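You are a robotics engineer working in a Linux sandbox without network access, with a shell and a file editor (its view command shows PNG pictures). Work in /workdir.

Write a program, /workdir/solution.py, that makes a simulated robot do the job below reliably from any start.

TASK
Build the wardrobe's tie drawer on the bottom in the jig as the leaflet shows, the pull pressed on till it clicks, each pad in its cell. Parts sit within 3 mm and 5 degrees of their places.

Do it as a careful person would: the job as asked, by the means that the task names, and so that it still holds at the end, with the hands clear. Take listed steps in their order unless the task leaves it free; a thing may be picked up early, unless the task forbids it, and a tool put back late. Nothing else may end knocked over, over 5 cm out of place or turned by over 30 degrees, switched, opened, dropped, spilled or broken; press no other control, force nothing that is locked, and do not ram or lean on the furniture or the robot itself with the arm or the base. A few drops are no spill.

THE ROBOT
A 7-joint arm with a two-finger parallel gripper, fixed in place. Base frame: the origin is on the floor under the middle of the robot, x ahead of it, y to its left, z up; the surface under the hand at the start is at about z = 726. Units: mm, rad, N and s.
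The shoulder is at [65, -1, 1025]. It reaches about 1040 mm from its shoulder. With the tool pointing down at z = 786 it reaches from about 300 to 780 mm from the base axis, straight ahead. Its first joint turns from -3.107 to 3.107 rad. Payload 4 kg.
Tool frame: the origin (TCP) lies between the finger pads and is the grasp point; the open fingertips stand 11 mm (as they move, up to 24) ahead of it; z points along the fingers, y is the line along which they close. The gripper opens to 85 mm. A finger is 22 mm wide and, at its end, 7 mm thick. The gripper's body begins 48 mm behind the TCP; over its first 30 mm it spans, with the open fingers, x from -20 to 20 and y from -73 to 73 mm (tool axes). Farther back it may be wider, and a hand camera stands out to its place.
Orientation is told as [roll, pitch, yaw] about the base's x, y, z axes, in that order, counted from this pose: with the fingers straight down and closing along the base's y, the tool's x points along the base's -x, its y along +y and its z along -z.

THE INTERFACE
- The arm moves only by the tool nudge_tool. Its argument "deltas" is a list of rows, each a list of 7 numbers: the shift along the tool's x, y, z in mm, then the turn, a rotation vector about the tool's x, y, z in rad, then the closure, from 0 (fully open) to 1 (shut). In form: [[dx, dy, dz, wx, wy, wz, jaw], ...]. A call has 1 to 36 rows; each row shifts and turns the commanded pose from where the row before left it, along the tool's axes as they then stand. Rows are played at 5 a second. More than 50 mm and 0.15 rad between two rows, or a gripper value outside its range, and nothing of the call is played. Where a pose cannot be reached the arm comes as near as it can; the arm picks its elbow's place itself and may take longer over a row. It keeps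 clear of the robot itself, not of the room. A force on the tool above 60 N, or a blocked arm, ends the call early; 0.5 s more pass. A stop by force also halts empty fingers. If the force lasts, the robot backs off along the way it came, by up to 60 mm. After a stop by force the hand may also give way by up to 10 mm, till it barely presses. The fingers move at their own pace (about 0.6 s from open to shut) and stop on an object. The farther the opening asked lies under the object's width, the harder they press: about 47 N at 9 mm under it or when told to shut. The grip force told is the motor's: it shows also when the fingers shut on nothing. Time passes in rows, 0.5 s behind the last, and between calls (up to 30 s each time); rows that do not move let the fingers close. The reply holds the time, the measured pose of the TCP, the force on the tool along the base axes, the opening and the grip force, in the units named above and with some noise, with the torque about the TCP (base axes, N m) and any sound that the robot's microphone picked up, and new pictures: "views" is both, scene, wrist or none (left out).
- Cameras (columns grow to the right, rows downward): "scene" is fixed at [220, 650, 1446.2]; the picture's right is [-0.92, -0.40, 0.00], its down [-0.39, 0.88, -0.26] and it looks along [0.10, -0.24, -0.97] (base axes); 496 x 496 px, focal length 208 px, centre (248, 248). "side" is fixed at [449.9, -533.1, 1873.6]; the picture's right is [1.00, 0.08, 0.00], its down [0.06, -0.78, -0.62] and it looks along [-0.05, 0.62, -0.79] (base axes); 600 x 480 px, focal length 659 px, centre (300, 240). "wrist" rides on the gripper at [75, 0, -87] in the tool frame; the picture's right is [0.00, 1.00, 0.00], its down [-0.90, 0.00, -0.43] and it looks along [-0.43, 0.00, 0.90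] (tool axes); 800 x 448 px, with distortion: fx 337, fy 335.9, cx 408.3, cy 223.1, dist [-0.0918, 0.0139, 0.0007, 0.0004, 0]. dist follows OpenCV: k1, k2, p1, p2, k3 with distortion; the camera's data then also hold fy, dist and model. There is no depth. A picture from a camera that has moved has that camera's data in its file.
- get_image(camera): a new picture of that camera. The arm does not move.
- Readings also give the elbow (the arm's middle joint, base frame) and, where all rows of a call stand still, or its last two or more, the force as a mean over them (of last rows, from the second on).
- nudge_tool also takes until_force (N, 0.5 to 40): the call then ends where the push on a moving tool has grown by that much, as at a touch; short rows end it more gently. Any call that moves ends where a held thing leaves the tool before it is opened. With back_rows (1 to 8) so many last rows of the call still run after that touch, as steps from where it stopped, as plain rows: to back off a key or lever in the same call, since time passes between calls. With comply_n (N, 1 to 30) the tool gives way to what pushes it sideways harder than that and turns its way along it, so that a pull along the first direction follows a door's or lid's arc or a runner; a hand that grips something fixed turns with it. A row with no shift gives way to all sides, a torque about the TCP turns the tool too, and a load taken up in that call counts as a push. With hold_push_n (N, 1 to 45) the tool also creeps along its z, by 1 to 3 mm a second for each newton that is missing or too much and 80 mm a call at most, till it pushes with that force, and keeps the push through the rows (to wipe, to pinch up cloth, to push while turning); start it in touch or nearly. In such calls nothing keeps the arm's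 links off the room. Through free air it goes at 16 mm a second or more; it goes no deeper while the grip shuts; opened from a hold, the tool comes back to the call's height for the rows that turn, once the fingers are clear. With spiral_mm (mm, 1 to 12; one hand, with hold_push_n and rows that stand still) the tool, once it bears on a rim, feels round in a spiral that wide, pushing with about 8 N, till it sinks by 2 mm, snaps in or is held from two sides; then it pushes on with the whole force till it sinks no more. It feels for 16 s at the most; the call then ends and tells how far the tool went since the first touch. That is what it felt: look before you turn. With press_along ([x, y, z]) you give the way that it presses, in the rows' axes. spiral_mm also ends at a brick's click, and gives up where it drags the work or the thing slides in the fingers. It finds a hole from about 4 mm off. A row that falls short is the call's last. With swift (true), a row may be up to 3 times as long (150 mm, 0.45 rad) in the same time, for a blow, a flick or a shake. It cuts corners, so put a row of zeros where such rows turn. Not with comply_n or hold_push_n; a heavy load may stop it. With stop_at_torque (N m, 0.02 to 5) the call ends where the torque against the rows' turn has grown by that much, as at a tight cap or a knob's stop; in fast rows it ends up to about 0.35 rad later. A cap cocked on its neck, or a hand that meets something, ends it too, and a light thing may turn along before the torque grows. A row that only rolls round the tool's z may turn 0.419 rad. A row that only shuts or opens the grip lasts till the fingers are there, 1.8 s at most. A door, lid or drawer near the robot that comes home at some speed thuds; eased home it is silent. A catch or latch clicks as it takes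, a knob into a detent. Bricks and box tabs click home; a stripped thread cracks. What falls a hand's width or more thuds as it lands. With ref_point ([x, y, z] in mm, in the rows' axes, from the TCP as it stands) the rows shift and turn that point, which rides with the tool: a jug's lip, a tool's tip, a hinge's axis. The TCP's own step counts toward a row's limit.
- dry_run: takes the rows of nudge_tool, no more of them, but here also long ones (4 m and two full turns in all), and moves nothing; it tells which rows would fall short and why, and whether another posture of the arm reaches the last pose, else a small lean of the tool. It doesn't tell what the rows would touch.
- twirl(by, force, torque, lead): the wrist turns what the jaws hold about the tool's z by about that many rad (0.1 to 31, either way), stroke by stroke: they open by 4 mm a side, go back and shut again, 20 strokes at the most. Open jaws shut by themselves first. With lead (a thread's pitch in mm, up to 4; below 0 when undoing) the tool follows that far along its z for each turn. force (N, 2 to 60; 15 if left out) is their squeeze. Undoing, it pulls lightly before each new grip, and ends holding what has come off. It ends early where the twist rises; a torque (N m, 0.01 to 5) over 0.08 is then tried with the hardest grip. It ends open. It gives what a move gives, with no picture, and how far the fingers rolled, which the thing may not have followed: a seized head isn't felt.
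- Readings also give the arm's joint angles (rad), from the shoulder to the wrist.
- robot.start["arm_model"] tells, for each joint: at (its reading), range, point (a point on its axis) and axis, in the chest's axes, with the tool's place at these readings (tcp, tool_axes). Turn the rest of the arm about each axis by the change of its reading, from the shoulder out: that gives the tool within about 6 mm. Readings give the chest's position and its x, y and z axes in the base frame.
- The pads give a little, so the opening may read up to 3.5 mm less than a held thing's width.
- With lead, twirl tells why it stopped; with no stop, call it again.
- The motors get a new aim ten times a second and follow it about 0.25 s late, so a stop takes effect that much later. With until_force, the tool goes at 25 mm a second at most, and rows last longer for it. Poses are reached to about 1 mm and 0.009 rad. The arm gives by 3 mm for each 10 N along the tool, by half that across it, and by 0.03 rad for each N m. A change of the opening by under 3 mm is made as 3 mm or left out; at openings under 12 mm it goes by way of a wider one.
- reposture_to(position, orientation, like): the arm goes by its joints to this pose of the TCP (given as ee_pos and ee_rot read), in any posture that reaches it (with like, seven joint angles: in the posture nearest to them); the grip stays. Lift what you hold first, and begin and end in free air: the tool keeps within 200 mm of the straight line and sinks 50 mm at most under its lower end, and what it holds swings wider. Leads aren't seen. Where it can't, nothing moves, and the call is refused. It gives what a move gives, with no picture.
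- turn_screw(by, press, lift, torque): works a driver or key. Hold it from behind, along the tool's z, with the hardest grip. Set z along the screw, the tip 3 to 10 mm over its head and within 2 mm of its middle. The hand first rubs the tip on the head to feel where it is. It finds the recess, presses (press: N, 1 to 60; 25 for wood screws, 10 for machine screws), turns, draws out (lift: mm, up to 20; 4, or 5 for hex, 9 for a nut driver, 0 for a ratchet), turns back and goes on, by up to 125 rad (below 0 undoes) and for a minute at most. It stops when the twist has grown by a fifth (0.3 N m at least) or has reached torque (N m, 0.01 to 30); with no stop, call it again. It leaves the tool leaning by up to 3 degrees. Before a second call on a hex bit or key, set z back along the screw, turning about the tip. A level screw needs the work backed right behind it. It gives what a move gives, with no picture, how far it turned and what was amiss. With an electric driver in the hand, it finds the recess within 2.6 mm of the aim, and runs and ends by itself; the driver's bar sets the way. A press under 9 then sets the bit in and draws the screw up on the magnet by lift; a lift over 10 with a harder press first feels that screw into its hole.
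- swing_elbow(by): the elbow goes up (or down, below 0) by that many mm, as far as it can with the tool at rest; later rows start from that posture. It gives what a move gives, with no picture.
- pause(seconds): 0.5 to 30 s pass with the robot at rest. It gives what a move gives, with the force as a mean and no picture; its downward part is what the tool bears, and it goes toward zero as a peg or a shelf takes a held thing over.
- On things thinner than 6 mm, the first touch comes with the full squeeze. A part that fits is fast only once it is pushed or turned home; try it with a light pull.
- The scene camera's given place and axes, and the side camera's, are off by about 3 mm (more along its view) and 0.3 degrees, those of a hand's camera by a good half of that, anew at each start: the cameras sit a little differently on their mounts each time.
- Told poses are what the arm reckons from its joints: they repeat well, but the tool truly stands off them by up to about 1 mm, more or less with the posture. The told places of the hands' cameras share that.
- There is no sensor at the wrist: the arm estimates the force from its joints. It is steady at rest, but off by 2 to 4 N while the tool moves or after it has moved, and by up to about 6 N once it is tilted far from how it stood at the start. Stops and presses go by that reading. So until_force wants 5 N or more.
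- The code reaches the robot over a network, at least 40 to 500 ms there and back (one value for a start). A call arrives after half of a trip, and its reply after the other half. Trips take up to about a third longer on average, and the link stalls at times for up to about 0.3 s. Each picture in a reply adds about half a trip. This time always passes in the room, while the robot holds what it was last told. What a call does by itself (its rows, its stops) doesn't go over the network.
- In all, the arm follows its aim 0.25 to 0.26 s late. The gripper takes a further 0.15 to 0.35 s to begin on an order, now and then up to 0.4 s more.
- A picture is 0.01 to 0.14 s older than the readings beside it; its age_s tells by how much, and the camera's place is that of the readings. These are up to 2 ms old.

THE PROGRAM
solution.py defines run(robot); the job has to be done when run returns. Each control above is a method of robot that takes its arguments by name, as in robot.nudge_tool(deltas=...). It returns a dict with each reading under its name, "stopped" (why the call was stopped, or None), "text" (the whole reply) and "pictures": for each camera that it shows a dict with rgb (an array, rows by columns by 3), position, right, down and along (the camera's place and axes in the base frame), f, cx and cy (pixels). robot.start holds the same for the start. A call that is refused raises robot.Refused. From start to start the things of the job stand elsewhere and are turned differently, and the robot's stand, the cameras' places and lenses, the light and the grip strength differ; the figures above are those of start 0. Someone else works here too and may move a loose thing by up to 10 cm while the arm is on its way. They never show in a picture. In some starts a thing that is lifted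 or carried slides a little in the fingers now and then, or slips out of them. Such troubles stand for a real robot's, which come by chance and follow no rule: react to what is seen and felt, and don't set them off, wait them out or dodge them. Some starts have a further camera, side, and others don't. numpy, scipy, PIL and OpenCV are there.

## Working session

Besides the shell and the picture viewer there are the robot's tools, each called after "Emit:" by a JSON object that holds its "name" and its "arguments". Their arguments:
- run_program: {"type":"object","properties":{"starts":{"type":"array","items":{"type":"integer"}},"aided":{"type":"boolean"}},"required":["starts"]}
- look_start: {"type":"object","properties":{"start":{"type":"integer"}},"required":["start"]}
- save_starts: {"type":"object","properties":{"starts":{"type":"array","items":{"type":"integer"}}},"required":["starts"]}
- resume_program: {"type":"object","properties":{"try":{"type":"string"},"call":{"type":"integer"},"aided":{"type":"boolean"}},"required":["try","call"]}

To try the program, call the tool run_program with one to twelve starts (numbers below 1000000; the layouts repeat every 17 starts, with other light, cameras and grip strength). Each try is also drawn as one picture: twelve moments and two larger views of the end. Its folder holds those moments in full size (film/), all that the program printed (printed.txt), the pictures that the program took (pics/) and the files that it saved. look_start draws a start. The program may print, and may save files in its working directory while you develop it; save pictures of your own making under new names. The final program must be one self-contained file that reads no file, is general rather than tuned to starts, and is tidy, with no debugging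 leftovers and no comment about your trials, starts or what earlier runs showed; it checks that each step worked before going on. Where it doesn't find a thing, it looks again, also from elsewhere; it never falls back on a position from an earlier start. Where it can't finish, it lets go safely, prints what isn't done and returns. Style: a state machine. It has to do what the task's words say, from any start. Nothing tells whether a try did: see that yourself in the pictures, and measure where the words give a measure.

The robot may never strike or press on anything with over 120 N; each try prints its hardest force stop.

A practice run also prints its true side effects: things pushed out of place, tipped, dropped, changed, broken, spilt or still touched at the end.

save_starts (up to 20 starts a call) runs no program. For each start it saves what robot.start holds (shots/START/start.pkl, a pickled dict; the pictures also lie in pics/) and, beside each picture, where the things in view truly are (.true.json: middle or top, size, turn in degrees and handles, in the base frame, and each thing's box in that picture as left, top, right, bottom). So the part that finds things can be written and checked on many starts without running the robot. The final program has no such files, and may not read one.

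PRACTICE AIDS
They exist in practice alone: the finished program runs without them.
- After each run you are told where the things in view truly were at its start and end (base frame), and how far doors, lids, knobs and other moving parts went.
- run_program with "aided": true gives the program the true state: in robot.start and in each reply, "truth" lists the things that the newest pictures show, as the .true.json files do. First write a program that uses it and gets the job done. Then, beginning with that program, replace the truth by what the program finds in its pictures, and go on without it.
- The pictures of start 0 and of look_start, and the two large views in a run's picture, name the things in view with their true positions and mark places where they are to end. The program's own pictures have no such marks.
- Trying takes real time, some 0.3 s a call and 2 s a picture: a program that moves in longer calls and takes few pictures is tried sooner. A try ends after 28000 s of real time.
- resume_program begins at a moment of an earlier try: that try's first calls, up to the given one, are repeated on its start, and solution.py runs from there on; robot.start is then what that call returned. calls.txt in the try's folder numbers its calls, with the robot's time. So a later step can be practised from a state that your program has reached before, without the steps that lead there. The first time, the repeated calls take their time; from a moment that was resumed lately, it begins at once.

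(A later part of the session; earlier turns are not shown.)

Emit:
{"name": "run_program", "arguments": {"starts": [46,47,48,49,50,51,52,53,54,55], "aided": true}}

```text
start 46: the program ran to its end; ended at 764 s after 440 calls; force stops 0; side effects: none; picture: runs/017_start46/film.png
truly, at the start (base frame, mm): drawer side middle [415.0, 260.0, 755.0], turned -90.0 degrees; drawer side middle [415.0, 310.0, 755.0], turned 90.0 degrees; beech drawer back middle [510.0, 447.0, 744.0], turned 5.0 degrees; walnut drawer front middle [415.0, 410.0, 765.0], turned -180.0 degrees; long divider middle [415.0, -140.0, 753.0], turned 0.0 degrees; long divider middle [415.0, -170.0, 753.0], turned 0.0 degrees; short divider middle [415.0, -200.0, 753.0], turned 0.0 degrees; short divider middle [415.0, -230.0, 753.0], turned 0.0 degrees; short divider middle [415.0, -260.0, 753.0], turned 0.0 degrees; watch cushion middle [274.0, -235.0, 737.0], turned -100.0 degrees; watch cushion middle [405.0, -350.0, 737.0], turned -83.0 degrees; watch cushion middle [507.0, -383.0, 737.0], turned 11.0 degrees; ring pad middle [681.0, -219.0, 735.0], turned -110.0 degrees; ring pad middle [584.0, 71.0, 735.0], turned -31.0 degrees; edge pull middle [563.0, 266.0, 725.0], turned 126.0 degrees; drawer bottom middle [415.0, 55.0, 736.0], turned -90.0 degrees
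truly, at the end (base frame, mm): drawer side middle [415.0, 175.0, 761.0], turned -90.0 degrees; drawer side middle [416.0, -65.0, 761.0], turned 90.0 degrees; beech drawer back middle [512.0, 56.0, 765.0], turned 90.0 degrees; walnut drawer front middle [319.0, 55.0, 771.0], turned -90.0 degrees; long divider middle [385.0, 55.0, 759.0], turned 90.0 degrees; long divider middle [447.0, 56.0, 759.0], turned 90.0 degrees; short divider middle [416.0, 114.0, 759.0], turned 0.0 degrees; short divider middle [416.0, 56.0, 759.0], turned 0.0 degrees; short divider middle [416.0, -3.0, 759.0], turned 0.0 degrees; watch cushion middle [353.0, 26.0, 758.0], turned -90.0 degrees; watch cushion middle [353.0, 85.0, 758.0], turned 1.0 degrees; watch cushion middle [353.0, 144.0, 758.0], turned 90.0 degrees; ring pad middle [478.0, -32.0, 756.0], turned -90.0 degrees; ring pad middle [415.0, -33.0, 756.0], turned -90.0 degrees; edge pull middle [310.0, 55.0, 796.0], turned -90.0 degrees; drawer bottom middle [415.0, 55.0, 736.0], turned -90.0 degrees
front: it has slid too far in the fingers
The drawer is built.

start 47: the program ran to its end; ended at 688 s after 422 calls; force stops 0; side effects: none; picture: runs/017_start47/film.png
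truly, at the start (base frame, mm): drawer side middle [465.0, 210.0, 755.0], turned -90.0 degrees; drawer side middle [465.0, 260.0, 755.0], turned 90.0 degrees; beech drawer back middle [465.0, 310.0, 759.0], turned -180.0 degrees; walnut drawer front middle [465.0, 360.0, 765.0], turned -180.0 degrees; long divider middle [465.0, -190.0, 753.0], turned 0.0 degrees; long divider middle [465.0, -220.0, 753.0], turned 0.0 degrees; short divider middle [465.0, -250.0, 753.0], turned 0.0 degrees; short divider middle [465.0, -280.0, 753.0], turned 0.0 degrees; short divider middle [465.0, -310.0, 753.0], turned 0.0 degrees; watch cushion middle [518.0, -487.0, 737.0], turned -9.0 degrees; watch cushion middle [635.0, -293.0, 737.0], turned 91.0 degrees; watch cushion middle [355.0, -382.0, 737.0], turned -137.0 degrees; ring pad middle [754.0, -271.0, 735.0], turned 17.0 degrees; ring pad middle [655.0, -180.0, 735.0], turned -109.0 degrees; edge pull middle [645.0, 41.0, 725.0], turned -98.0 degrees; drawer bottom middle [465.0, 5.0, 736.0], turned -90.0 degrees
truly, at the end (base frame, mm): drawer side middle [466.0, 125.0, 761.0], turned -90.0 degrees; drawer side middle [465.0, -115.0, 761.0], turned 90.0 degrees; beech drawer back middle [562.0, 5.0, 765.0], turned 90.0 degrees; walnut drawer front middle [369.0, 6.0, 771.0], turned -90.0 degrees; long divider middle [435.0, 5.0, 759.0], turned 90.0 degrees; long divider middle [497.0, 5.0, 759.0], turned 90.0 degrees; short divider middle [466.0, 64.0, 759.0], turned 0.0 degrees; short divider middle [466.0, 6.0, 759.0], turned 0.0 degrees; short divider middle [465.0, -53.0, 759.0], turned 0.0 degrees; watch cushion middle [403.0, -24.0, 758.0], turned 0.0 degrees; watch cushion middle [403.0, 92.0, 758.0],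 turned 90.0 degrees; watch cushion middle [403.0, 34.0, 758.0], turned -90.0 degrees; ring pad middle [527.0, -82.0, 756.0], turned -91.0 degrees; ring pad middle [463.0, -82.0, 756.0], turned -88.0 degrees; edge pull middle [360.0, 6.0, 796.0], turned -90.0 degrees; drawer bottom middle [465.0, 5.0, 736.0], turned -90.0 degrees
The drawer is built.

start 48: the program ran to its end; ended at 734 s after 430 calls; force stops 0; side effects: none; picture: runs/017_start48/film.png
truly, at the start (base frame, mm): drawer side middle [286.0, 513.0, 755.0], turned -45.0 degrees; drawer side middle [251.0, 548.0, 755.0], turned 135.0 degrees; beech drawer back middle [216.0, 583.0, 759.0], turned -135.0 degrees; walnut drawer front middle [180.0, 619.0, 765.0], turned -135.0 degrees; long divider middle [569.0, 230.0, 753.0], turned 45.0 degrees; long divider middle [590.0, 209.0, 753.0], turned 45.0 degrees; short divider middle [612.0, 187.0, 753.0], turned 45.0 degrees; short divider middle [633.0, 166.0, 753.0], turned 45.0 degrees; short divider middle [654.0, 145.0, 753.0], turned 45.0 degrees; watch cushion middle [761.0, 144.0, 737.0], turned 1.0 degrees; watch cushion middle [610.0, -5.0, 737.0], turned 84.0 degrees; watch cushion middle [821.0, 370.0, 737.0], turned 173.0 degrees; ring pad middle [779.0, 22.0, 735.0], turned -75.0 degrees; ring pad middle [596.0, 443.0, 735.0], turned 90.0 degrees; edge pull middle [372.0, 643.0, 725.0], turned -13.0 degrees; drawer bottom middle [431.0, 368.0, 736.0], turned -45.0 degrees
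truly, at the end (base frame, mm): drawer side middle [347.0, 453.0, 761.0], turned -45.0 degrees; drawer side middle [516.0, 283.0, 761.0], turned 135.0 degrees; beech drawer back middle [499.0, 437.0, 765.0], turned 135.0 degrees; walnut drawer front middle [364.0, 300.0, 771.0], turned -45.0 degrees; long divider middle [410.0, 346.0, 759.0], turned -45.0 degrees; long divider middle [453.0, 390.0, 759.0], turned -45.0 degrees; short divider middle [390.0, 410.0, 759.0], turned 45.0 degrees; short divider middle [432.0, 368.0, 759.0], turned 45.0 degrees; short divider middle [473.0, 327.0, 759.0], turned 45.0 degrees; watch cushion middle [367.0, 345.0, 758.0], turned 45.0 degrees; watch cushion middle [409.0, 303.0, 758.0], turned 135.0 degrees; watch cushion middle [326.0, 386.0, 758.0], turned -45.0 degrees; ring pad middle [494.0, 306.0, 756.0], turned -45.0 degrees; ring pad middle [537.0, 350.0, 756.0], turned 136.0 degrees; edge pull middle [357.0, 294.0, 796.0], turned -45.0 degrees; drawer bottom middle [431.0, 368.0, 736.0], turned -45.0 degrees
The drawer is built.

start 49: the program ran to its end; ended at 645 s after 404 calls; force stops 0; side effects: none; picture: runs/017_start49/film.png
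truly, at the start (base frame, mm): drawer side middle [180.0, 619.0, 755.0], turned -45.0 degrees; drawer side middle [145.0, 654.0, 755.0], turned 135.0 degrees; beech drawer back middle [110.0, 689.0, 759.0], turned -135.0 degrees; walnut drawer front middle [74.0, 725.0, 765.0], turned -135.0 degrees; long divider middle [463.0, 336.0, 753.0], turned 45.0 degrees; long divider middle [484.0, 315.0, 753.0], turned 45.0 degrees; short divider middle [506.0, 293.0, 753.0], turned 45.0 degrees; short divider middle [527.0, 272.0, 753.0], turned 45.0 degrees; short divider middle [548.0, 251.0, 753.0], turned 45.0 degrees; watch cushion middle [423.0, 170.0, 737.0], turned -9.0 degrees; watch cushion middle [680.0, 314.0, 737.0], turned -154.0 degrees; watch cushion middle [735.0, 507.0, 737.0], turned 43.0 degrees; ring pad middle [672.0, 205.0, 735.0], turned -78.0 degrees; ring pad middle [565.0, 477.0, 735.0], turned -67.0 degrees; edge pull middle [374.0, 677.0, 725.0], turned -47.0 degrees; drawer bottom middle [325.0, 474.0, 736.0], turned -45.0 degrees
truly, at the end (base frame, mm): drawer side middle [240.0, 559.0, 761.0], turned -45.0 degrees; drawer side middle [410.0, 389.0, 761.0], turned 135.0 degrees; beech drawer back middle [393.0, 542.0, 765.0], turned 135.0 degrees; walnut drawer front middle [257.0, 407.0, 771.0], turned -45.0 degrees; long divider middle [303.0, 453.0, 759.0], turned 135.0 degrees; long divider middle [347.0, 496.0, 759.0], turned 135.0 degrees; short divider middle [284.0, 516.0, 759.0], turned 45.0 degrees; short divider middle [325.0, 474.0, 759.0], turned 45.0 degrees; short divider middle [367.0, 433.0, 759.0], turned 45.0 degrees; watch cushion middle [302.0, 409.0, 758.0], turned 45.0 degrees; watch cushion middle [219.0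, 492.0, 758.0], turned -135.0 degrees; watch cushion middle [261.0, 450.0, 758.0], turned 135.0 degrees; ring pad middle [387.0, 412.0, 756.0], turned -45.0 degrees; ring pad middle [431.0, 456.0, 756.0], turned -44.0 degrees; edge pull middle [251.0, 400.0, 796.0], turned -45.0 degrees; drawer bottom middle [325.0, 474.0, 736.0], turned -45.0 degrees
The drawer is built.

start 50: the program ran to its end; ended at 444 s after 309 calls; force stops 0; side effects: none; picture: runs/017_start50/film.png
truly, at the start (base frame, mm): drawer side middle [180.0, 619.0, 755.0], turned -45.0 degrees; drawer side middle [145.0, 654.0, 755.0], turned 135.0 degrees; beech drawer back middle [5.0, 786.0, 744.0], turned 72.0 degrees; walnut drawer front middle [74.0, 725.0, 765.0], turned -135.0 degrees; long divider middle [463.0, 336.0, 753.0], turned 45.0 degrees; long divider middle [484.0, 315.0, 753.0], turned 45.0 degrees; short divider middle [506.0, 293.0, 753.0], turned 45.0 degrees; short divider middle [527.0, 272.0, 753.0], turned 45.0 degrees; short divider middle [548.0, 251.0, 753.0], turned 45.0 degrees; watch cushion middle [685.0, 308.0, 737.0], turned -60.0 degrees; watch cushion middle [643.0, 221.0, 737.0], turned 124.0 degrees; watch cushion middle [643.0, 420.0, 737.0], turned -136.0 degrees; ring pad middle [576.0, 160.0, 735.0], turned -138.0 degrees; ring pad middle [313.0, 248.0, 735.0], turned 155.0 degrees; edge pull middle [393.0, 675.0, 725.0], turned -21.0 degrees; drawer bottom middle [325.0, 474.0, 736.0], turned -45.0 degrees
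truly, at the end (base frame, mm): drawer side middle [241.0, 558.0, 761.0], turned -45.0 degrees; drawer side middle [411.0, 389.0, 761.0], turned 135.0 degrees; beech drawer back middle [393.0, 542.0, 765.0], turned 135.0 degrees; walnut drawer front middle [258.0, 405.0, 771.0], turned -45.0 degrees; long divider middle [304.0, 451.0, 759.0], turned 135.0 degrees; long divider middle [348.0, 495.0, 759.0], turned 135.0 degrees; short divider middle [284.0, 515.0, 759.0], turned 45.0 degrees; short divider middle [325.0, 473.0, 759.0], turned 45.0 degrees; short divider middle [367.0, 432.0, 759.0], turned 45.0 degrees; watch cushion middle [685.0, 308.0, 737.0], turned -60.0 degrees; watch cushion middle [643.0, 221.0, 737.0], turned 124.0 degrees; watch cushion middle [643.0, 420.0, 737.0], turned -136.0 degrees; ring pad middle [576.0, 160.0, 735.0], turned -138.0 degrees; ring pad middle [313.0, 248.0, 735.0], turned 155.0 degrees; edge pull middle [400.0, 693.0, 725.0], turned -22.0 degrees; drawer bottom middle [325.0, 474.0, 736.0], turned -45.0 degrees
pull: the fingers did not get it
pull: it cannot be reached
pull: it cannot be reached
pull: it cannot be reached
pull: it cannot be reached
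pull: it cannot be reached
pull: it cannot be reached
pull: it cannot be reached
pull: it cannot be reached
Not done: pull, left watch cushion, middle watch cushion, right watch cushion, near ring pad, far ring pad

start 51: the program ran to its end; ended at 850 s after 487 calls; force stops 0; side effects: none; picture: runs/017_start51/film.png
truly, at the start (base frame, mm): drawer side middle [145.0, 583.0, 755.0], turned -45.0 degrees; drawer side middle [110.0, 619.0, 755.0], turned 135.0 degrees; beech drawer back middle [260.0, 679.0, 744.0], turned 147.0 degrees; walnut drawer front middle [39.0, 689.0, 765.0], turned -135.0 degrees; long divider middle [428.0, 301.0, 753.0], turned 45.0 degrees; long divider middle [449.0, 279.0, 753.0], turned 45.0 degrees; short divider middle [470.0, 258.0, 753.0], turned 45.0 degrees; short divider middle [491.0, 237.0, 753.0], turned 45.0 degrees; short divider middle [513.0, 216.0, 753.0], turned 45.0 degrees; watch cushion middle [507.0, 12.0, 737.0], turned -122.0 degrees; watch cushion middle [525.0, 105.0, 737.0], turned -6.0 degrees; watch cushion middle [714.0, 248.0, 737.0], turned -123.0 degrees; ring pad middle [726.0, 412.0, 735.0], turned 148.0 degrees; ring pad middle [403.0, 559.0, 735.0], turned 112.0 degrees; edge pull middle [528.0, 388.0, 725.0], turned -153.0 degrees; drawer bottom middle [290.0, 438.0, 736.0], turned -45.0 degrees
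truly, at the end (base frame, mm): drawer side middle [205.0, 524.0, 761.0], turned -45.0 degrees; drawer side middle [374.0, 354.0, 761.0], turned 135.0 degrees; beech drawer back middle [357.0, 507.0, 765.0], turned 135.0 degrees; walnut drawer front middle [222.0, 370.0, 771.0], turned -45.0 degrees; long divider middle [268.0, 416.0, 759.0], turned 135.0 degrees; long divider middle [311.0, 460.0, 759.0], turned 135.0 degrees; short divider middle [248.0, 480.0, 759.0], turned 45.0 degrees; short divider middle [289.0, 438.0, 759.0], turned 45.0 degrees; short divider middle [331.0, 397.0, 759.0], turned 45.0 degrees; watch cushion middle [267.0, 374.0, 758.0], turned -135.0 degrees; watch cushion middle [225.0, 414.0, 758.0], turned 45.0 degrees; watch cushion middle [184.0, 460.0, 758.0], turned -136.0 degrees; ring pad middle [397.0, 420.0, 756.0], turned 133.0 degrees; ring pad middle [352.0, 376.0, 756.0], turned 135.0 degrees; edge pull middle [215.0, 364.0, 796.0], turned -45.0 degrees; drawer bottom middle [289.0, 438.0, 736.0], turned -45.0 degrees
The drawer is built.

start 52: the program ran to its end; ended at 581 s after 376 calls; force stops 0; side effects: none; picture: runs/017_start52/film.png
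truly, at the start (base frame, mm): drawer side middle [415.0, 160.0, 755.0], turned -90.0 degrees; drawer side middle [415.0, 210.0, 755.0], turned 90.0 degrees; beech drawer back middle [415.0, 260.0, 759.0], turned -180.0 degrees; walnut drawer front middle [415.0, 310.0, 765.0], turned -180.0 degrees; long divider middle [415.0, -240.0, 753.0], turned 0.0 degrees; long divider middle [415.0, -270.0, 753.0], turned 0.0 degrees; short divider middle [415.0, -300.0, 753.0], turned 0.0 degrees; short divider middle [415.0, -330.0, 753.0], turned 0.0 degrees; short divider middle [415.0, -360.0, 753.0], turned 0.0 degrees; watch cushion middle [279.0, -360.0, 737.0], turned -9.0 degrees; watch cushion middle [293.0, -495.0, 737.0], turned -47.0 degrees; watch cushion middle [396.0, -504.0, 737.0], turned 36.0 degrees; ring pad middle [523.0, -426.0, 735.0], turned 90.0 degrees; ring pad middle [577.0, -296.0, 735.0], turned 88.0 degrees; edge pull middle [584.0, -45.0, 725.0], turned -95.0 degrees; drawer bottom middle [415.0, -45.0, 736.0], turned -90.0 degrees
truly, at the end (base frame, mm): drawer side middle [416.0, 75.0, 761.0], turned -90.0 degrees; drawer side middle [415.0, -165.0, 761.0], turned 90.0 degrees; beech drawer back middle [512.0, -46.0, 765.0], turned 90.0 degrees; walnut drawer front middle [319.0, -45.0, 771.0], turned -90.0 degrees; long divider middle [385.0, -45.0, 759.0], turned -90.0 degrees; long divider middle [447.0, -45.0, 759.0], turned -90.0 degrees; short divider middle [416.0, 14.0, 759.0], turned 0.0 degrees; short divider middle [416.0, -45.0, 759.0], turned 0.0 degrees; short divider middle [416.0, -104.0, 759.0], turned 0.0 degrees; watch cushion middle [352.0, -74.0, 758.0], turned 91.0 degrees; watch cushion middle [352.0, -16.0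, 758.0], turned 0.0 degrees; watch cushion middle [353.0, 43.0, 758.0], turned 90.0 degrees; ring pad middle [414.0, -132.0, 756.0], turned 90.0 degrees; ring pad middle [477.0, -133.0, 756.0], turned 90.0 degrees; edge pull middle [310.0, -45.0, 796.0], turned -90.0 degrees; drawer bottom middle [415.0, -45.0, 736.0], turned -90.0 degrees
The drawer is built.

start 53: the program ran to its end; ended at 805 s after 403 calls; force stops 0; side effects: none; picture: runs/017_start53/film.png
truly, at the start (base frame, mm): drawer side middle [251.0, 548.0, 755.0], turned -45.0 degrees; drawer side middle [216.0, 583.0, 755.0], turned 135.0 degrees; beech drawer back middle [180.0, 619.0, 759.0], turned -135.0 degrees; walnut drawer front middle [145.0, 654.0, 765.0], turned -135.0 degrees; long divider middle [534.0, 265.0, 753.0], turned 45.0 degrees; long divider middle [555.0, 244.0, 753.0], turned 45.0 degrees; short divider middle [576.0, 223.0, 753.0], turned 45.0 degrees; short divider middle [598.0, 202.0, 753.0], turned 45.0 degrees; short divider middle [619.0, 180.0, 753.0], turned 45.0 degrees; watch cushion middle [645.0, -21.0, 737.0], turned 92.0 degrees; watch cushion middle [764.0, 279.0, 737.0], turned 61.0 degrees; watch cushion middle [633.0, 87.0, 737.0], turned -53.0 degrees; ring pad middle [756.0, 160.0, 735.0], turned 81.0 degrees; ring pad middle [676.0, 358.0, 735.0], turned 50.0 degrees; edge pull middle [307.0, 697.0, 725.0], turned -63.0 degrees; drawer bottom middle [396.0, 403.0, 736.0], turned -45.0 degrees
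truly, at the end (base frame, mm): drawer side middle [311.0, 488.0, 761.0], turned -45.0 degrees; drawer side middle [481.0, 319.0, 761.0], turned 135.0 degrees; beech drawer back middle [464.0, 472.0, 765.0], turned 135.0 degrees; walnut drawer front middle [328.0, 335.0, 771.0], turned -45.0 degrees; long divider middle [374.0, 381.0, 759.0], turned 135.0 degrees; long divider middle [418.0, 425.0, 759.0], turned 135.0 degrees; short divider middle [354.0, 444.0, 759.0], turned 45.0 degrees; short divider middle [396.0, 403.0, 759.0], turned 45.0 degrees; short divider middle [437.0, 362.0, 759.0], turned 45.0 degrees; watch cushion middle [373.0, 339.0, 758.0], turned 135.0 degrees; watch cushion middle [290.0, 421.0, 758.0], turned 46.0 degrees; watch cushion middle [332.0, 380.0, 758.0], turned -45.0 degrees; ring pad middle [502.0, 386.0, 756.0], turned 135.0 degrees; ring pad middle [458.0, 342.0, 756.0], turned -45.0 degrees; edge pull middle [322.0, 329.0, 796.0], turned -45.0 degrees; drawer bottom middle [396.0, 403.0, 736.0], turned -45.0 degrees
The drawer is built.

start 54: the program ran to its end; ended at 756 s after 423 calls; force stops 0; side effects: none; picture: runs/017_start54/film.png
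truly, at the start (base frame, mm): drawer side middle [465.0, 260.0, 755.0], turned -90.0 degrees; drawer side middle [465.0, 310.0, 755.0], turned 90.0 degrees; beech drawer back middle [469.0, 478.0, 744.0], turned -18.0 degrees; walnut drawer front middle [465.0, 410.0, 765.0], turned -180.0 degrees; long divider middle [465.0, -140.0, 753.0], turned 0.0 degrees; long divider middle [465.0, -170.0, 753.0], turned 0.0 degrees; short divider middle [465.0, -200.0, 753.0], turned 0.0 degrees; short divider middle [465.0, -230.0, 753.0], turned 0.0 degrees; short divider middle [465.0, -260.0, 753.0], turned 0.0 degrees; watch cushion middle [758.0, -252.0, 737.0], turned -102.0 degrees; watch cushion middle [605.0, -347.0, 737.0], turned 84.0 degrees; watch cushion middle [373.0, -400.0, 737.0], turned 72.0 degrees; ring pad middle [628.0, -436.0, 735.0], turned -60.0 degrees; ring pad middle [647.0, -207.0, 735.0], turned -169.0 degrees; edge pull middle [647.0, -98.0, 725.0], turned -68.0 degrees; white plug middle [516.0, 568.0, 726.0], turned -90.0 degrees
truly, at the end (base frame, mm): drawer side middle [465.0, 176.0, 761.0], turned -90.0 degrees; drawer side middle [465.0, -64.0, 761.0], turned 90.0 degrees; beech drawer back middle [561.0, 56.0, 765.0], turned 90.0 degrees; walnut drawer front middle [369.0, 55.0, 771.0], turned -90.0 degrees; long divider middle [434.0, 56.0, 759.0], turned 90.0 degrees; long divider middle [496.0, 56.0, 759.0], turned 90.0 degrees; short divider middle [465.0, 114.0, 759.0], turned 0.0 degrees; short divider middle [465.0, 56.0, 759.0], turned 0.0 degrees; short divider middle [465.0, -3.0, 759.0], turned 0.0 degrees; watch cushion middle [404.0, 144.0, 758.0], turned 0.0 degrees; watch cushion middle [402.0, 84.0, 758.0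], turned 90.0 degrees; watch cushion middle [403.0, 26.0, 758.0], turned 90.0 degrees; ring pad middle [465.0, -33.0, 756.0], turned -89.0 degrees; ring pad middle [527.0, -32.0, 756.0], turned -89.0 degrees; edge pull middle [360.0, 55.0, 796.0], turned -90.0 degrees; drawer bottom middle [465.0, 56.0, 736.0], turned -90.0 degrees
The drawer is built.

start 55: the program ran to its end; ended at 899 s after 469 calls; force stops 1, the hardest at 60 N; side effects: none; picture: runs/017_start55/film.png
truly, at the start (base frame, mm): drawer side middle [216.0, 513.0, 755.0], turned -45.0 degrees; drawer side middle [180.0, 548.0, 755.0], turned 135.0 degrees; beech drawer back middle [145.0, 583.0, 759.0], turned -135.0 degrees; walnut drawer front middle [110.0, 619.0, 765.0], turned -135.0 degrees; long divider middle [499.0, 230.0, 753.0], turned 45.0 degrees; long divider middle [520.0, 209.0, 753.0], turned 45.0 degrees; short divider middle [541.0, 187.0, 753.0], turned 45.0 degrees; short divider middle [562.0, 166.0, 753.0], turned 45.0 degrees; short divider middle [583.0, 145.0, 753.0], turned 45.0 degrees; watch cushion middle [617.0, -55.0, 737.0], turned 106.0 degrees; watch cushion middle [458.0, 66.0, 737.0], turned 115.0 degrees; watch cushion middle [539.0, -6.0, 737.0], turned 165.0 degrees; ring pad middle [707.0, 121.0, 735.0], turned -145.0 degrees; ring pad middle [717.0, 303.0, 735.0], turned -130.0 degrees; edge pull middle [464.0, 507.0, 725.0], turned 81.0 degrees; shelf pin pack middle [693.0, -106.0, 733.0], turned 41.0 degrees
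truly, at the end (base frame, mm): drawer side middle [276.0, 453.0, 761.0], turned -45.0 degrees; drawer side middle [446.0, 283.0, 761.0], turned 135.0 degrees; beech drawer back middle [429.0, 436.0, 765.0], turned 135.0 degrees; walnut drawer front middle [293.0, 300.0, 771.0], turned -45.0 degrees; long divider middle [339.0, 346.0, 759.0], turned 135.0 degrees; long divider middle [383.0, 390.0, 759.0], turned 135.0 degrees; short divider middle [320.0, 410.0, 759.0], turned 45.0 degrees; short divider middle [361.0, 368.0, 759.0], turned 45.0 degrees; short divider middle [402.0, 327.0, 759.0], turned 45.0 degrees; watch cushion middle [254.0, 387.0, 758.0], turned 135.0 degrees; watch cushion middle [338.0, 303.0, 758.0], turned 134.0 degrees; watch cushion middle [296.0, 345.0, 758.0], turned -134.0 degrees; ring pad middle [467.0, 350.0, 756.0], turned -44.0 degrees; ring pad middle [423.0, 306.0, 756.0], turned 136.0 degrees; edge pull middle [287.0, 294.0, 796.0], turned -45.0 degrees; drawer bottom middle [361.0, 368.0, 736.0], turned -45.0 degrees
left short divider: the hand was stopped on its way (stopped in row 3: the force on the tool passed its limit at 60 N (the readings are from after the stop); the commanded pose is now the measured one)
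near ring pad: the hand was stopped on its way (stopped in row 14: the held thing left the tool; the commanded pose is now the measured one)
The drawer is built.
```

```bash
cd /workdir; python an.py 017; python sc.py 017; grep -n "## .* pull" -A14 runs/017_start50/notes.txt | cut -c1-230 | head -90
```

```text
== 46   | lsi: | rsi: | fr: S(0.0,-16.2,0.0) !fingers =1.6 | ba: | nldi: | fldi: | lsdi: | msdi: | rsdi: | pu: | lwcu: | mwcu: | rwcu: | nrpa: | frpa: | []:
== 47   | lsi: | rsi: | fr: | ba: | nldi: | fldi: | lsdi: | msdi: | rsdi: | pu: | lwcu: | mwcu: | rwcu: | nrpa: | frpa: | []:
== 48   | lsi: | rsi: | fr: c44:1.5/-0.5 | ba: | nldi: S(-0.0,-9.2,0.0) | fldi: | lsdi: | msdi: | rsdi: S(-0.5,-0.9,-1.3) =1.8 | pu: =0.8 noclick | lwcu: | mwcu: | rwcu: | nrpa: | frpa: | []:
== 49   | lsi: | rsi: | fr: c46:0.6/0.4 | ba: | nldi: | fldi: | lsdi: | msdi: | rsdi: | pu: =1.3 noclick | lwcu: | mwcu: | rwcu: | nrpa: | frpa: | []:
== 50   | lsi: c3:2.7/0.1 | rsi: | fr: c46:1.2/-0.3 | ba: c42:-1.5/0.0 | nldi: | fldi: | lsdi: | msdi: | rsdi: c44:-1.5/0.1 | pu: !it !reached !reached !reached !reached !reached !reached !reached !reached
== 51   | lsi: c11:1.6/0.2 c4:1.4/0.3 c3:1.6/-0.2 c1:2.7/-0.3 S(-0.7,-4.7,-0.4) P[0.0 -0.3 -0.61] c1:2.6/-0.1 | rsi: | fr: | ba: | nldi: | fldi: | lsdi: | msdi: | rsdi: | pu: =0.9 noclick | lwcu: | mwcu: | rwcu: | nrpa: | frpa: | []:
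== 52   | lsi: c3:2.2/-0.1 | rsi: | fr: | ba: | nldi: | fldi: | lsdi: | msdi: | rsdi: | pu: | lwcu: | mwcu: | rwcu: | nrpa: | frpa: | []:
== 53   | lsi: | rsi: | fr: | ba: c44:1.3/0.5 c43:0.7/0.3 | nldi: | fldi: | lsdi: | msdi: | rsdi: | pu: =0.9 noclick | lwcu: | mwcu: | rwcu: | nrpa: | frpa: | []:
== 54   | lsi: | rsi: | fr: | ba: | nldi: c44:0.4/-0.4 | fldi: | lsdi: | msdi: | rsdi: | pu: c9:2.0/-0.2 c8:2.4/-0.3 | lwcu: | mwcu: | rwcu: | nrpa: | frpa: | []:
== 55   | lsi: | rsi: | fr: | ba: | nldi: | fldi: | lsdi: !one)@(254,-0,52) | msdi: | rsdi: =1.8 | pu: =0.3 noclick | lwcu: | mwcu: | rwcu: | nrpa: !left@(228,89,114) | frpa: | []:
46 jig(-0.2 0.1 -0.1)
47 jig(0.3 -0.1 -0.0) | nrpa:-0.8 -2.0 0.0 2.0°
48 jig(-0.4 0.3 -0.1)
49 jig(-0.1 -0.4 0.0)
50 jig(-0.5 0.2 -0.2) | pu:-101.8 312.7 -70.0 23.0° | lwcu:350.8 248.7 -21.0 -1.0° | mwcu:292.3 248.7 -21.0 -1.0° | rwcu:233.8 248.7 -21.0 -1.0° | nrpa:63.6 -168.3 -21.0 20.0° | frpa:63.6 -230.3 -21.0 20.0°
51 jig(-0.3 -0.9 0.0) | lwcu:-2.1 3.3 0.0 -1.0° | frpa:1.3 1.6 0.0 -2.0°
52 jig(0.1 0.1 0.1)
53 jig(-0.3 0.3 -0.1)
54 jig(-0.5 0.4 -0.1)
55 jig(-0.1 0.7 -0.0)
613:## next_part pull
614:## search pull
615-  t=388.0 [-185.5  122.6  158.3] yaw -63.0 [22.4 11.4] off [ 0.2  0.3 -0.1] F [0. 0. 0.] M [ 0.01 -0.06  0.32] op 85.2 0.0  
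616-  view 49
617-candidate 0.94 (-94.67 192.41 -10.00 | 0.00 0.00 25.00)
618-  t=391.3 [-84.3 163.4 120. ] yaw -71.5 [23.8  7.9] off [0.4 0.6 0.6] F [-0.  1.  0.] M [-0.23 -0.17  0.06] op 85.2 0.1  
619-  view 50
620-candidate 0.93 (-94.17 190.01 -10.00 | 0.00 0.00 25.00)
621-measure (0.25 1.12 0.06 | 0.00 -0.00 -1.24) [1. 1.]
622:## approach pull
623-grips [41.8, 43.3, 44.8, 45.0, 46.3] (-94.42 191.12 -9.94 | 0.00 -0.00 23.76)
624-  t=398.9 [-96.8 186.5  67.2] yaw 24.0 [8.2 3.7] off [0.7 0.7 0.5] F [0. 0. 1.] M [-0.01  0.04  0.04] op 47.1 0.0  
625-  view 51
626-measure (0.30 -0.26 0.30 | -0.00 -0.00 -0.04) [1. 1.]
627:## grasp pull
628-  t=400.1 [-96.8 186.9  25.4] yaw 24.0 [8.3 3.7] off [0.3 1.3 1.4] F [0. 0. 0.] M [ 0.03 -0.07  0.11] op 47.1 0.0  
629-  t=401.3 [-97.  186.3   7.4] yaw 24.0 [8.2 3.7] off [0.1 0.6 0.4] F [ 0. -0. -1.] M [-0.11 -0.2   0.21] op 47.1 0.0 {'until_force': 10} 
630-  t=403.2 [-97.2 187.8  12.6] yaw 24.0 [8.6 3.9] off [-0.   2.2  5.6] F [-0.  0.  5.] M [-0.04 -0.2   0.17] op 0.0 37.0  
631-  t=403.9 [-97.2 187.8  12.6] yaw 24.0 [8.6 3.9] off [-0.   2.2  5.6] F [0. 0. 5.] M [-0.05 -0.2   0.17] op 0.0 36.5  
632-TROUBLE the fingers did not get it
633:## recover pull
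634-  t=404.7 [-97.2 187.8  12.6] yaw 24.0 [8.6 3.9] off [-0.   2.2  5.6] F [-0.  0.  5.] M [-0.06 -0.2   0.16] op 0.0 37.0  
635-  t=406.3 [-97.1 187.6  12.6] yaw 24.0 [8.6 3.8] off [0.1 2.  5.6] F [ 0.  0. -0.] M [-0.1  -0.17  0.19] op 5.9 0.1  
636-  t=407.3 [-94.9 182.   38.1] yaw 23.9 [8.2 3.4] off [0.3 0.7 1.5] F [ 1.  1. -0.] M [-0.09 -0.09  0.04] op 5.9 0.0  
637:## approach pull
638-grips [41.8, 43.3, 44.8, 45.0, 46.3] (-94.03 191.00 -9.64 | 0.00 -0.00 23.72)
639-  t=409.0 [-96.7 186.5  68.3] yaw 23.9 [8.4 3.6] off [0.5 0.8 1.3] F [ 1. -0. -0.] M [-0.01  0.17  0.2 ] op 46.8 0.1  
640-  view 52
641-measure (-0.19 1.66 -0.01 | 0.00 0.00 -2.24) [0.5  0.02]
642:## search pull
643-  t=414.7 [-83.7 162.  158.5] yaw -71.4 [23.7  7.8] off [0.4 0.6 0.1] F [ 2. -1. -0.] M [0.04 0.23 0.24] op 85.2 0.1  
644-  view 53
645-candidate 0.9 (-102.98 206.75 -10.00 | 0.00 0.00 25.00)
646-  t=418.7 [-92.2 177.9 119.8] yaw -71.4 [23.8  7.8] off [0.7 0.7 0.4] F [ 1.  0. -0.] M [-0.19  0.04  0.25] op 85.2 0.0  
647-  view 54
648-candidate 0.91 (-102.44 207.42 -10.00 | 0.00 0.00 25.00)
649-measure (1.86 0.17 0.02 | 0.00 -0.00 -2.32) [1. 1.]
650:## approach pull
651-grips [] (-100.82 208.37 -9.98 | 0.00 -0.00 22.68)
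652-TROUBLE it cannot be reached
653:## recover pull
654-  t=421.3 [-92.5 177.8 120.6] yaw -71.4 [23.8  7.8] off [0.4 0.6 1.2] F [ 1.  0. -1.] M [-0.18  0.11  0.26] op 85.2 0.1  
655-  t=422.1 [-92.5 177.8 120.6] yaw -71.4 [23.8  7.8] off [0.4 0.6 1.2] F [ 1.  0. -1.] M [-0.2   0.09  0.26] op 85.2 0.0  
656-  t=423.0 [-88.  165.5 147.7] yaw -71.4 [23.9  7.9] off [0.9 0.3 1.1] F [ 2. -1. -2.] M [0.18 0.13 0.24] op 85.2 0.0  
657:## approach pull
658-grips [] (-100.82 208.37 -9.98 | 0.00 -0.00 22.68)
659-TROUBLE it cannot be reached
660:## recover pull
661-  t=424.1 [-88.2 165.6 147.3] yaw -71.4 [23.8  7.8] off [0.7 0.4 0.7] F [ 2. -1. -1.] M [0.19 0.12 0.21] op 85.2 0.0  
662-  t=424.9 [-88.2 165.6 147.5] yaw -71.4 [23.8  7.8] off [0.7 0.4 0.9] F [ 2. -1. -2.] M [0.19 0.11 0.2 ] op 85.2 0.1  
663-  t=425.9 [-84.1 153.9 175.2] yaw -71.4 [23.9  7.7] off [0.7 0.7 1.4] F [ 1.  1. -0.] M [-0.12  0.09  0.08] op 85.2 0.1  
664:## approach pull
665-grips [] (-100.82 208.37 -9.98 | 0.00 -0.00 22.68)
666-TROUBLE it cannot be reached
667:## recover pull
668-  t=426.9 [-84.1 153.8 175.1] yaw -71.4 [23.8  7.8] off [0.6 0.6 1.3] F [ 1.  1. -0.] M [-0.16  0.04  0.1 ] op 85.2 0.0  
669-  t=427.6 [-84.1 153.8 175. ] yaw -71.4 [23.8  7.8] off [0.7 0.6 1.2] F [ 1.  1. -0.] M [-0.19  0.05  0.1 ] op 85.2 0.0  
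670-  t=428.6 [-79.9 141.7 201.5] yaw -71.4 [23.9  7.9] off [0.8 0.5 0.5] F [1. 2. 1.] M [-0.35 -0.22  0.14] op 85.2 0.2  
671:## approach pull
672-grips [] (-100.82 208.37 -9.98 | 0.00 -0.00 22.68)
673-TROUBLE it cannot be reached
674:## recover pull
675-  t=429.6 [-79.9 141.7 201.7] yaw -71.4 [23.8  7.8] off [0.8 0.5 0.7] F [1. 2. 1.] M [-0.36 -0.22  0.14] op 85.2 0.1  
676-  t=430.4 [-79.8 141.7 201.6] yaw -71.4 [23.8  7.8] off [0.9 0.5 0.6] F [0. 2. 1.] M [-0.38 -0.22  0.13] op 85.2 0.0  
677-  t=431.3 [-76.4 129.7 229.2] yaw -71.4 [23.8  7.8] off [0.2 0.5 1. ] F [ 2. -0. -0.] M [-0.13  0.2   0.16] op 85.2 0.0  
678:## approach pull
679-grips [] (-100.82 208.37 -9.98 | 0.00 -0.00 22.68)
680-TROUBLE it cannot be reached
681:## recover pull
682-  t=432.3 [-76.3 129.8 229.3] yaw -71.4 [23.8  7.8] off [0.3 0.6 1.1] F [ 2. -0. -0.] M [-0.12  0.21  0.17] op 85.2 0.0  
683-  t=433.1 [-76.3 129.8 229.2] yaw -71.4 [23.8  7.8] off [0.3 0.6 1. ] F [ 2. -0. -0.] M [-0.12  0.19  0.17] op 85.2 0.2  
684-  t=434.0 [-71.9 117.7 256. ] yaw -71.4 [23.9  7.9] off [0.6 0.5 0.6] F [ 1. -0. -0.] M [-0.05  0.23  0.09] op 85.2 0.1  
685:## approach pull
686-grips [] (-100.82 208.37 -9.98 | 0.00 -0.00 22.68)
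687-TROUBLE it cannot be reached
688:## recover pull
689-  t=435.0 [-71.9 117.7 256.2] yaw -71.4 [23.8  7.8] off [0.6 0.5 0.8] F [ 1. -0.  0.] M [-0.06  0.23  0.09] op 85.2 0.1  
690-  t=435.8 [-71.9 117.7 256.1] yaw -71.4 [23.8  7.8] off [0.6 0.5 0.7] F [ 1. -0.  0.] M [-0.06  0.24  0.1 ] op 85.2 0.0  
691-  t=436.7 [-68.5 105.3 283.2] yaw -71.4 [23.8  7.8] off [-0.1  0.1  0.6] F [ 1. -0. -0.] M [-0.16  0.06  0.18] op 85.2 0.1  
692:## approach pull
693-grips [] (-100.82 208.37 -9.98 | 0.00 -0.00 22.68)
694-TROUBLE it cannot be reached
695:## recover pull
696-  t=437.9 [-68.6 105.5 283. ] yaw -71.4 [23.8  7.8] off [-0.1  0.3  0.4] F [ 1. -0. -0.] M [-0.16  0.07  0.19] op 85.2 0.0  
697-  t=438.6 [-68.6 105.4 283.2] yaw -71.4 [23.8  7.8] off [-0.2  0.2  0.6] F [ 1. -0. -0.] M [-0.15  0.08  0.19] op 85.2 0.0  
698-  t=439.6 [-63.8  93.9 311.2] yaw -71.4 [23.9  7.9] off [0.5 0.7 1.4] F [0. 1. 1.] M [-0.2   0.22  0.18] op 85.2 0.0  
699:## approach pull
700-grips [] (-100.82 208.37 -9.98 | 0.00 -0.00 22.68)
701-TROUBLE it cannot be reached
702:## recover pull
```

```bash
cd /workdir && python dv.py 017_start50 2 1 50 51 52 54
```

```text
(no output)
```

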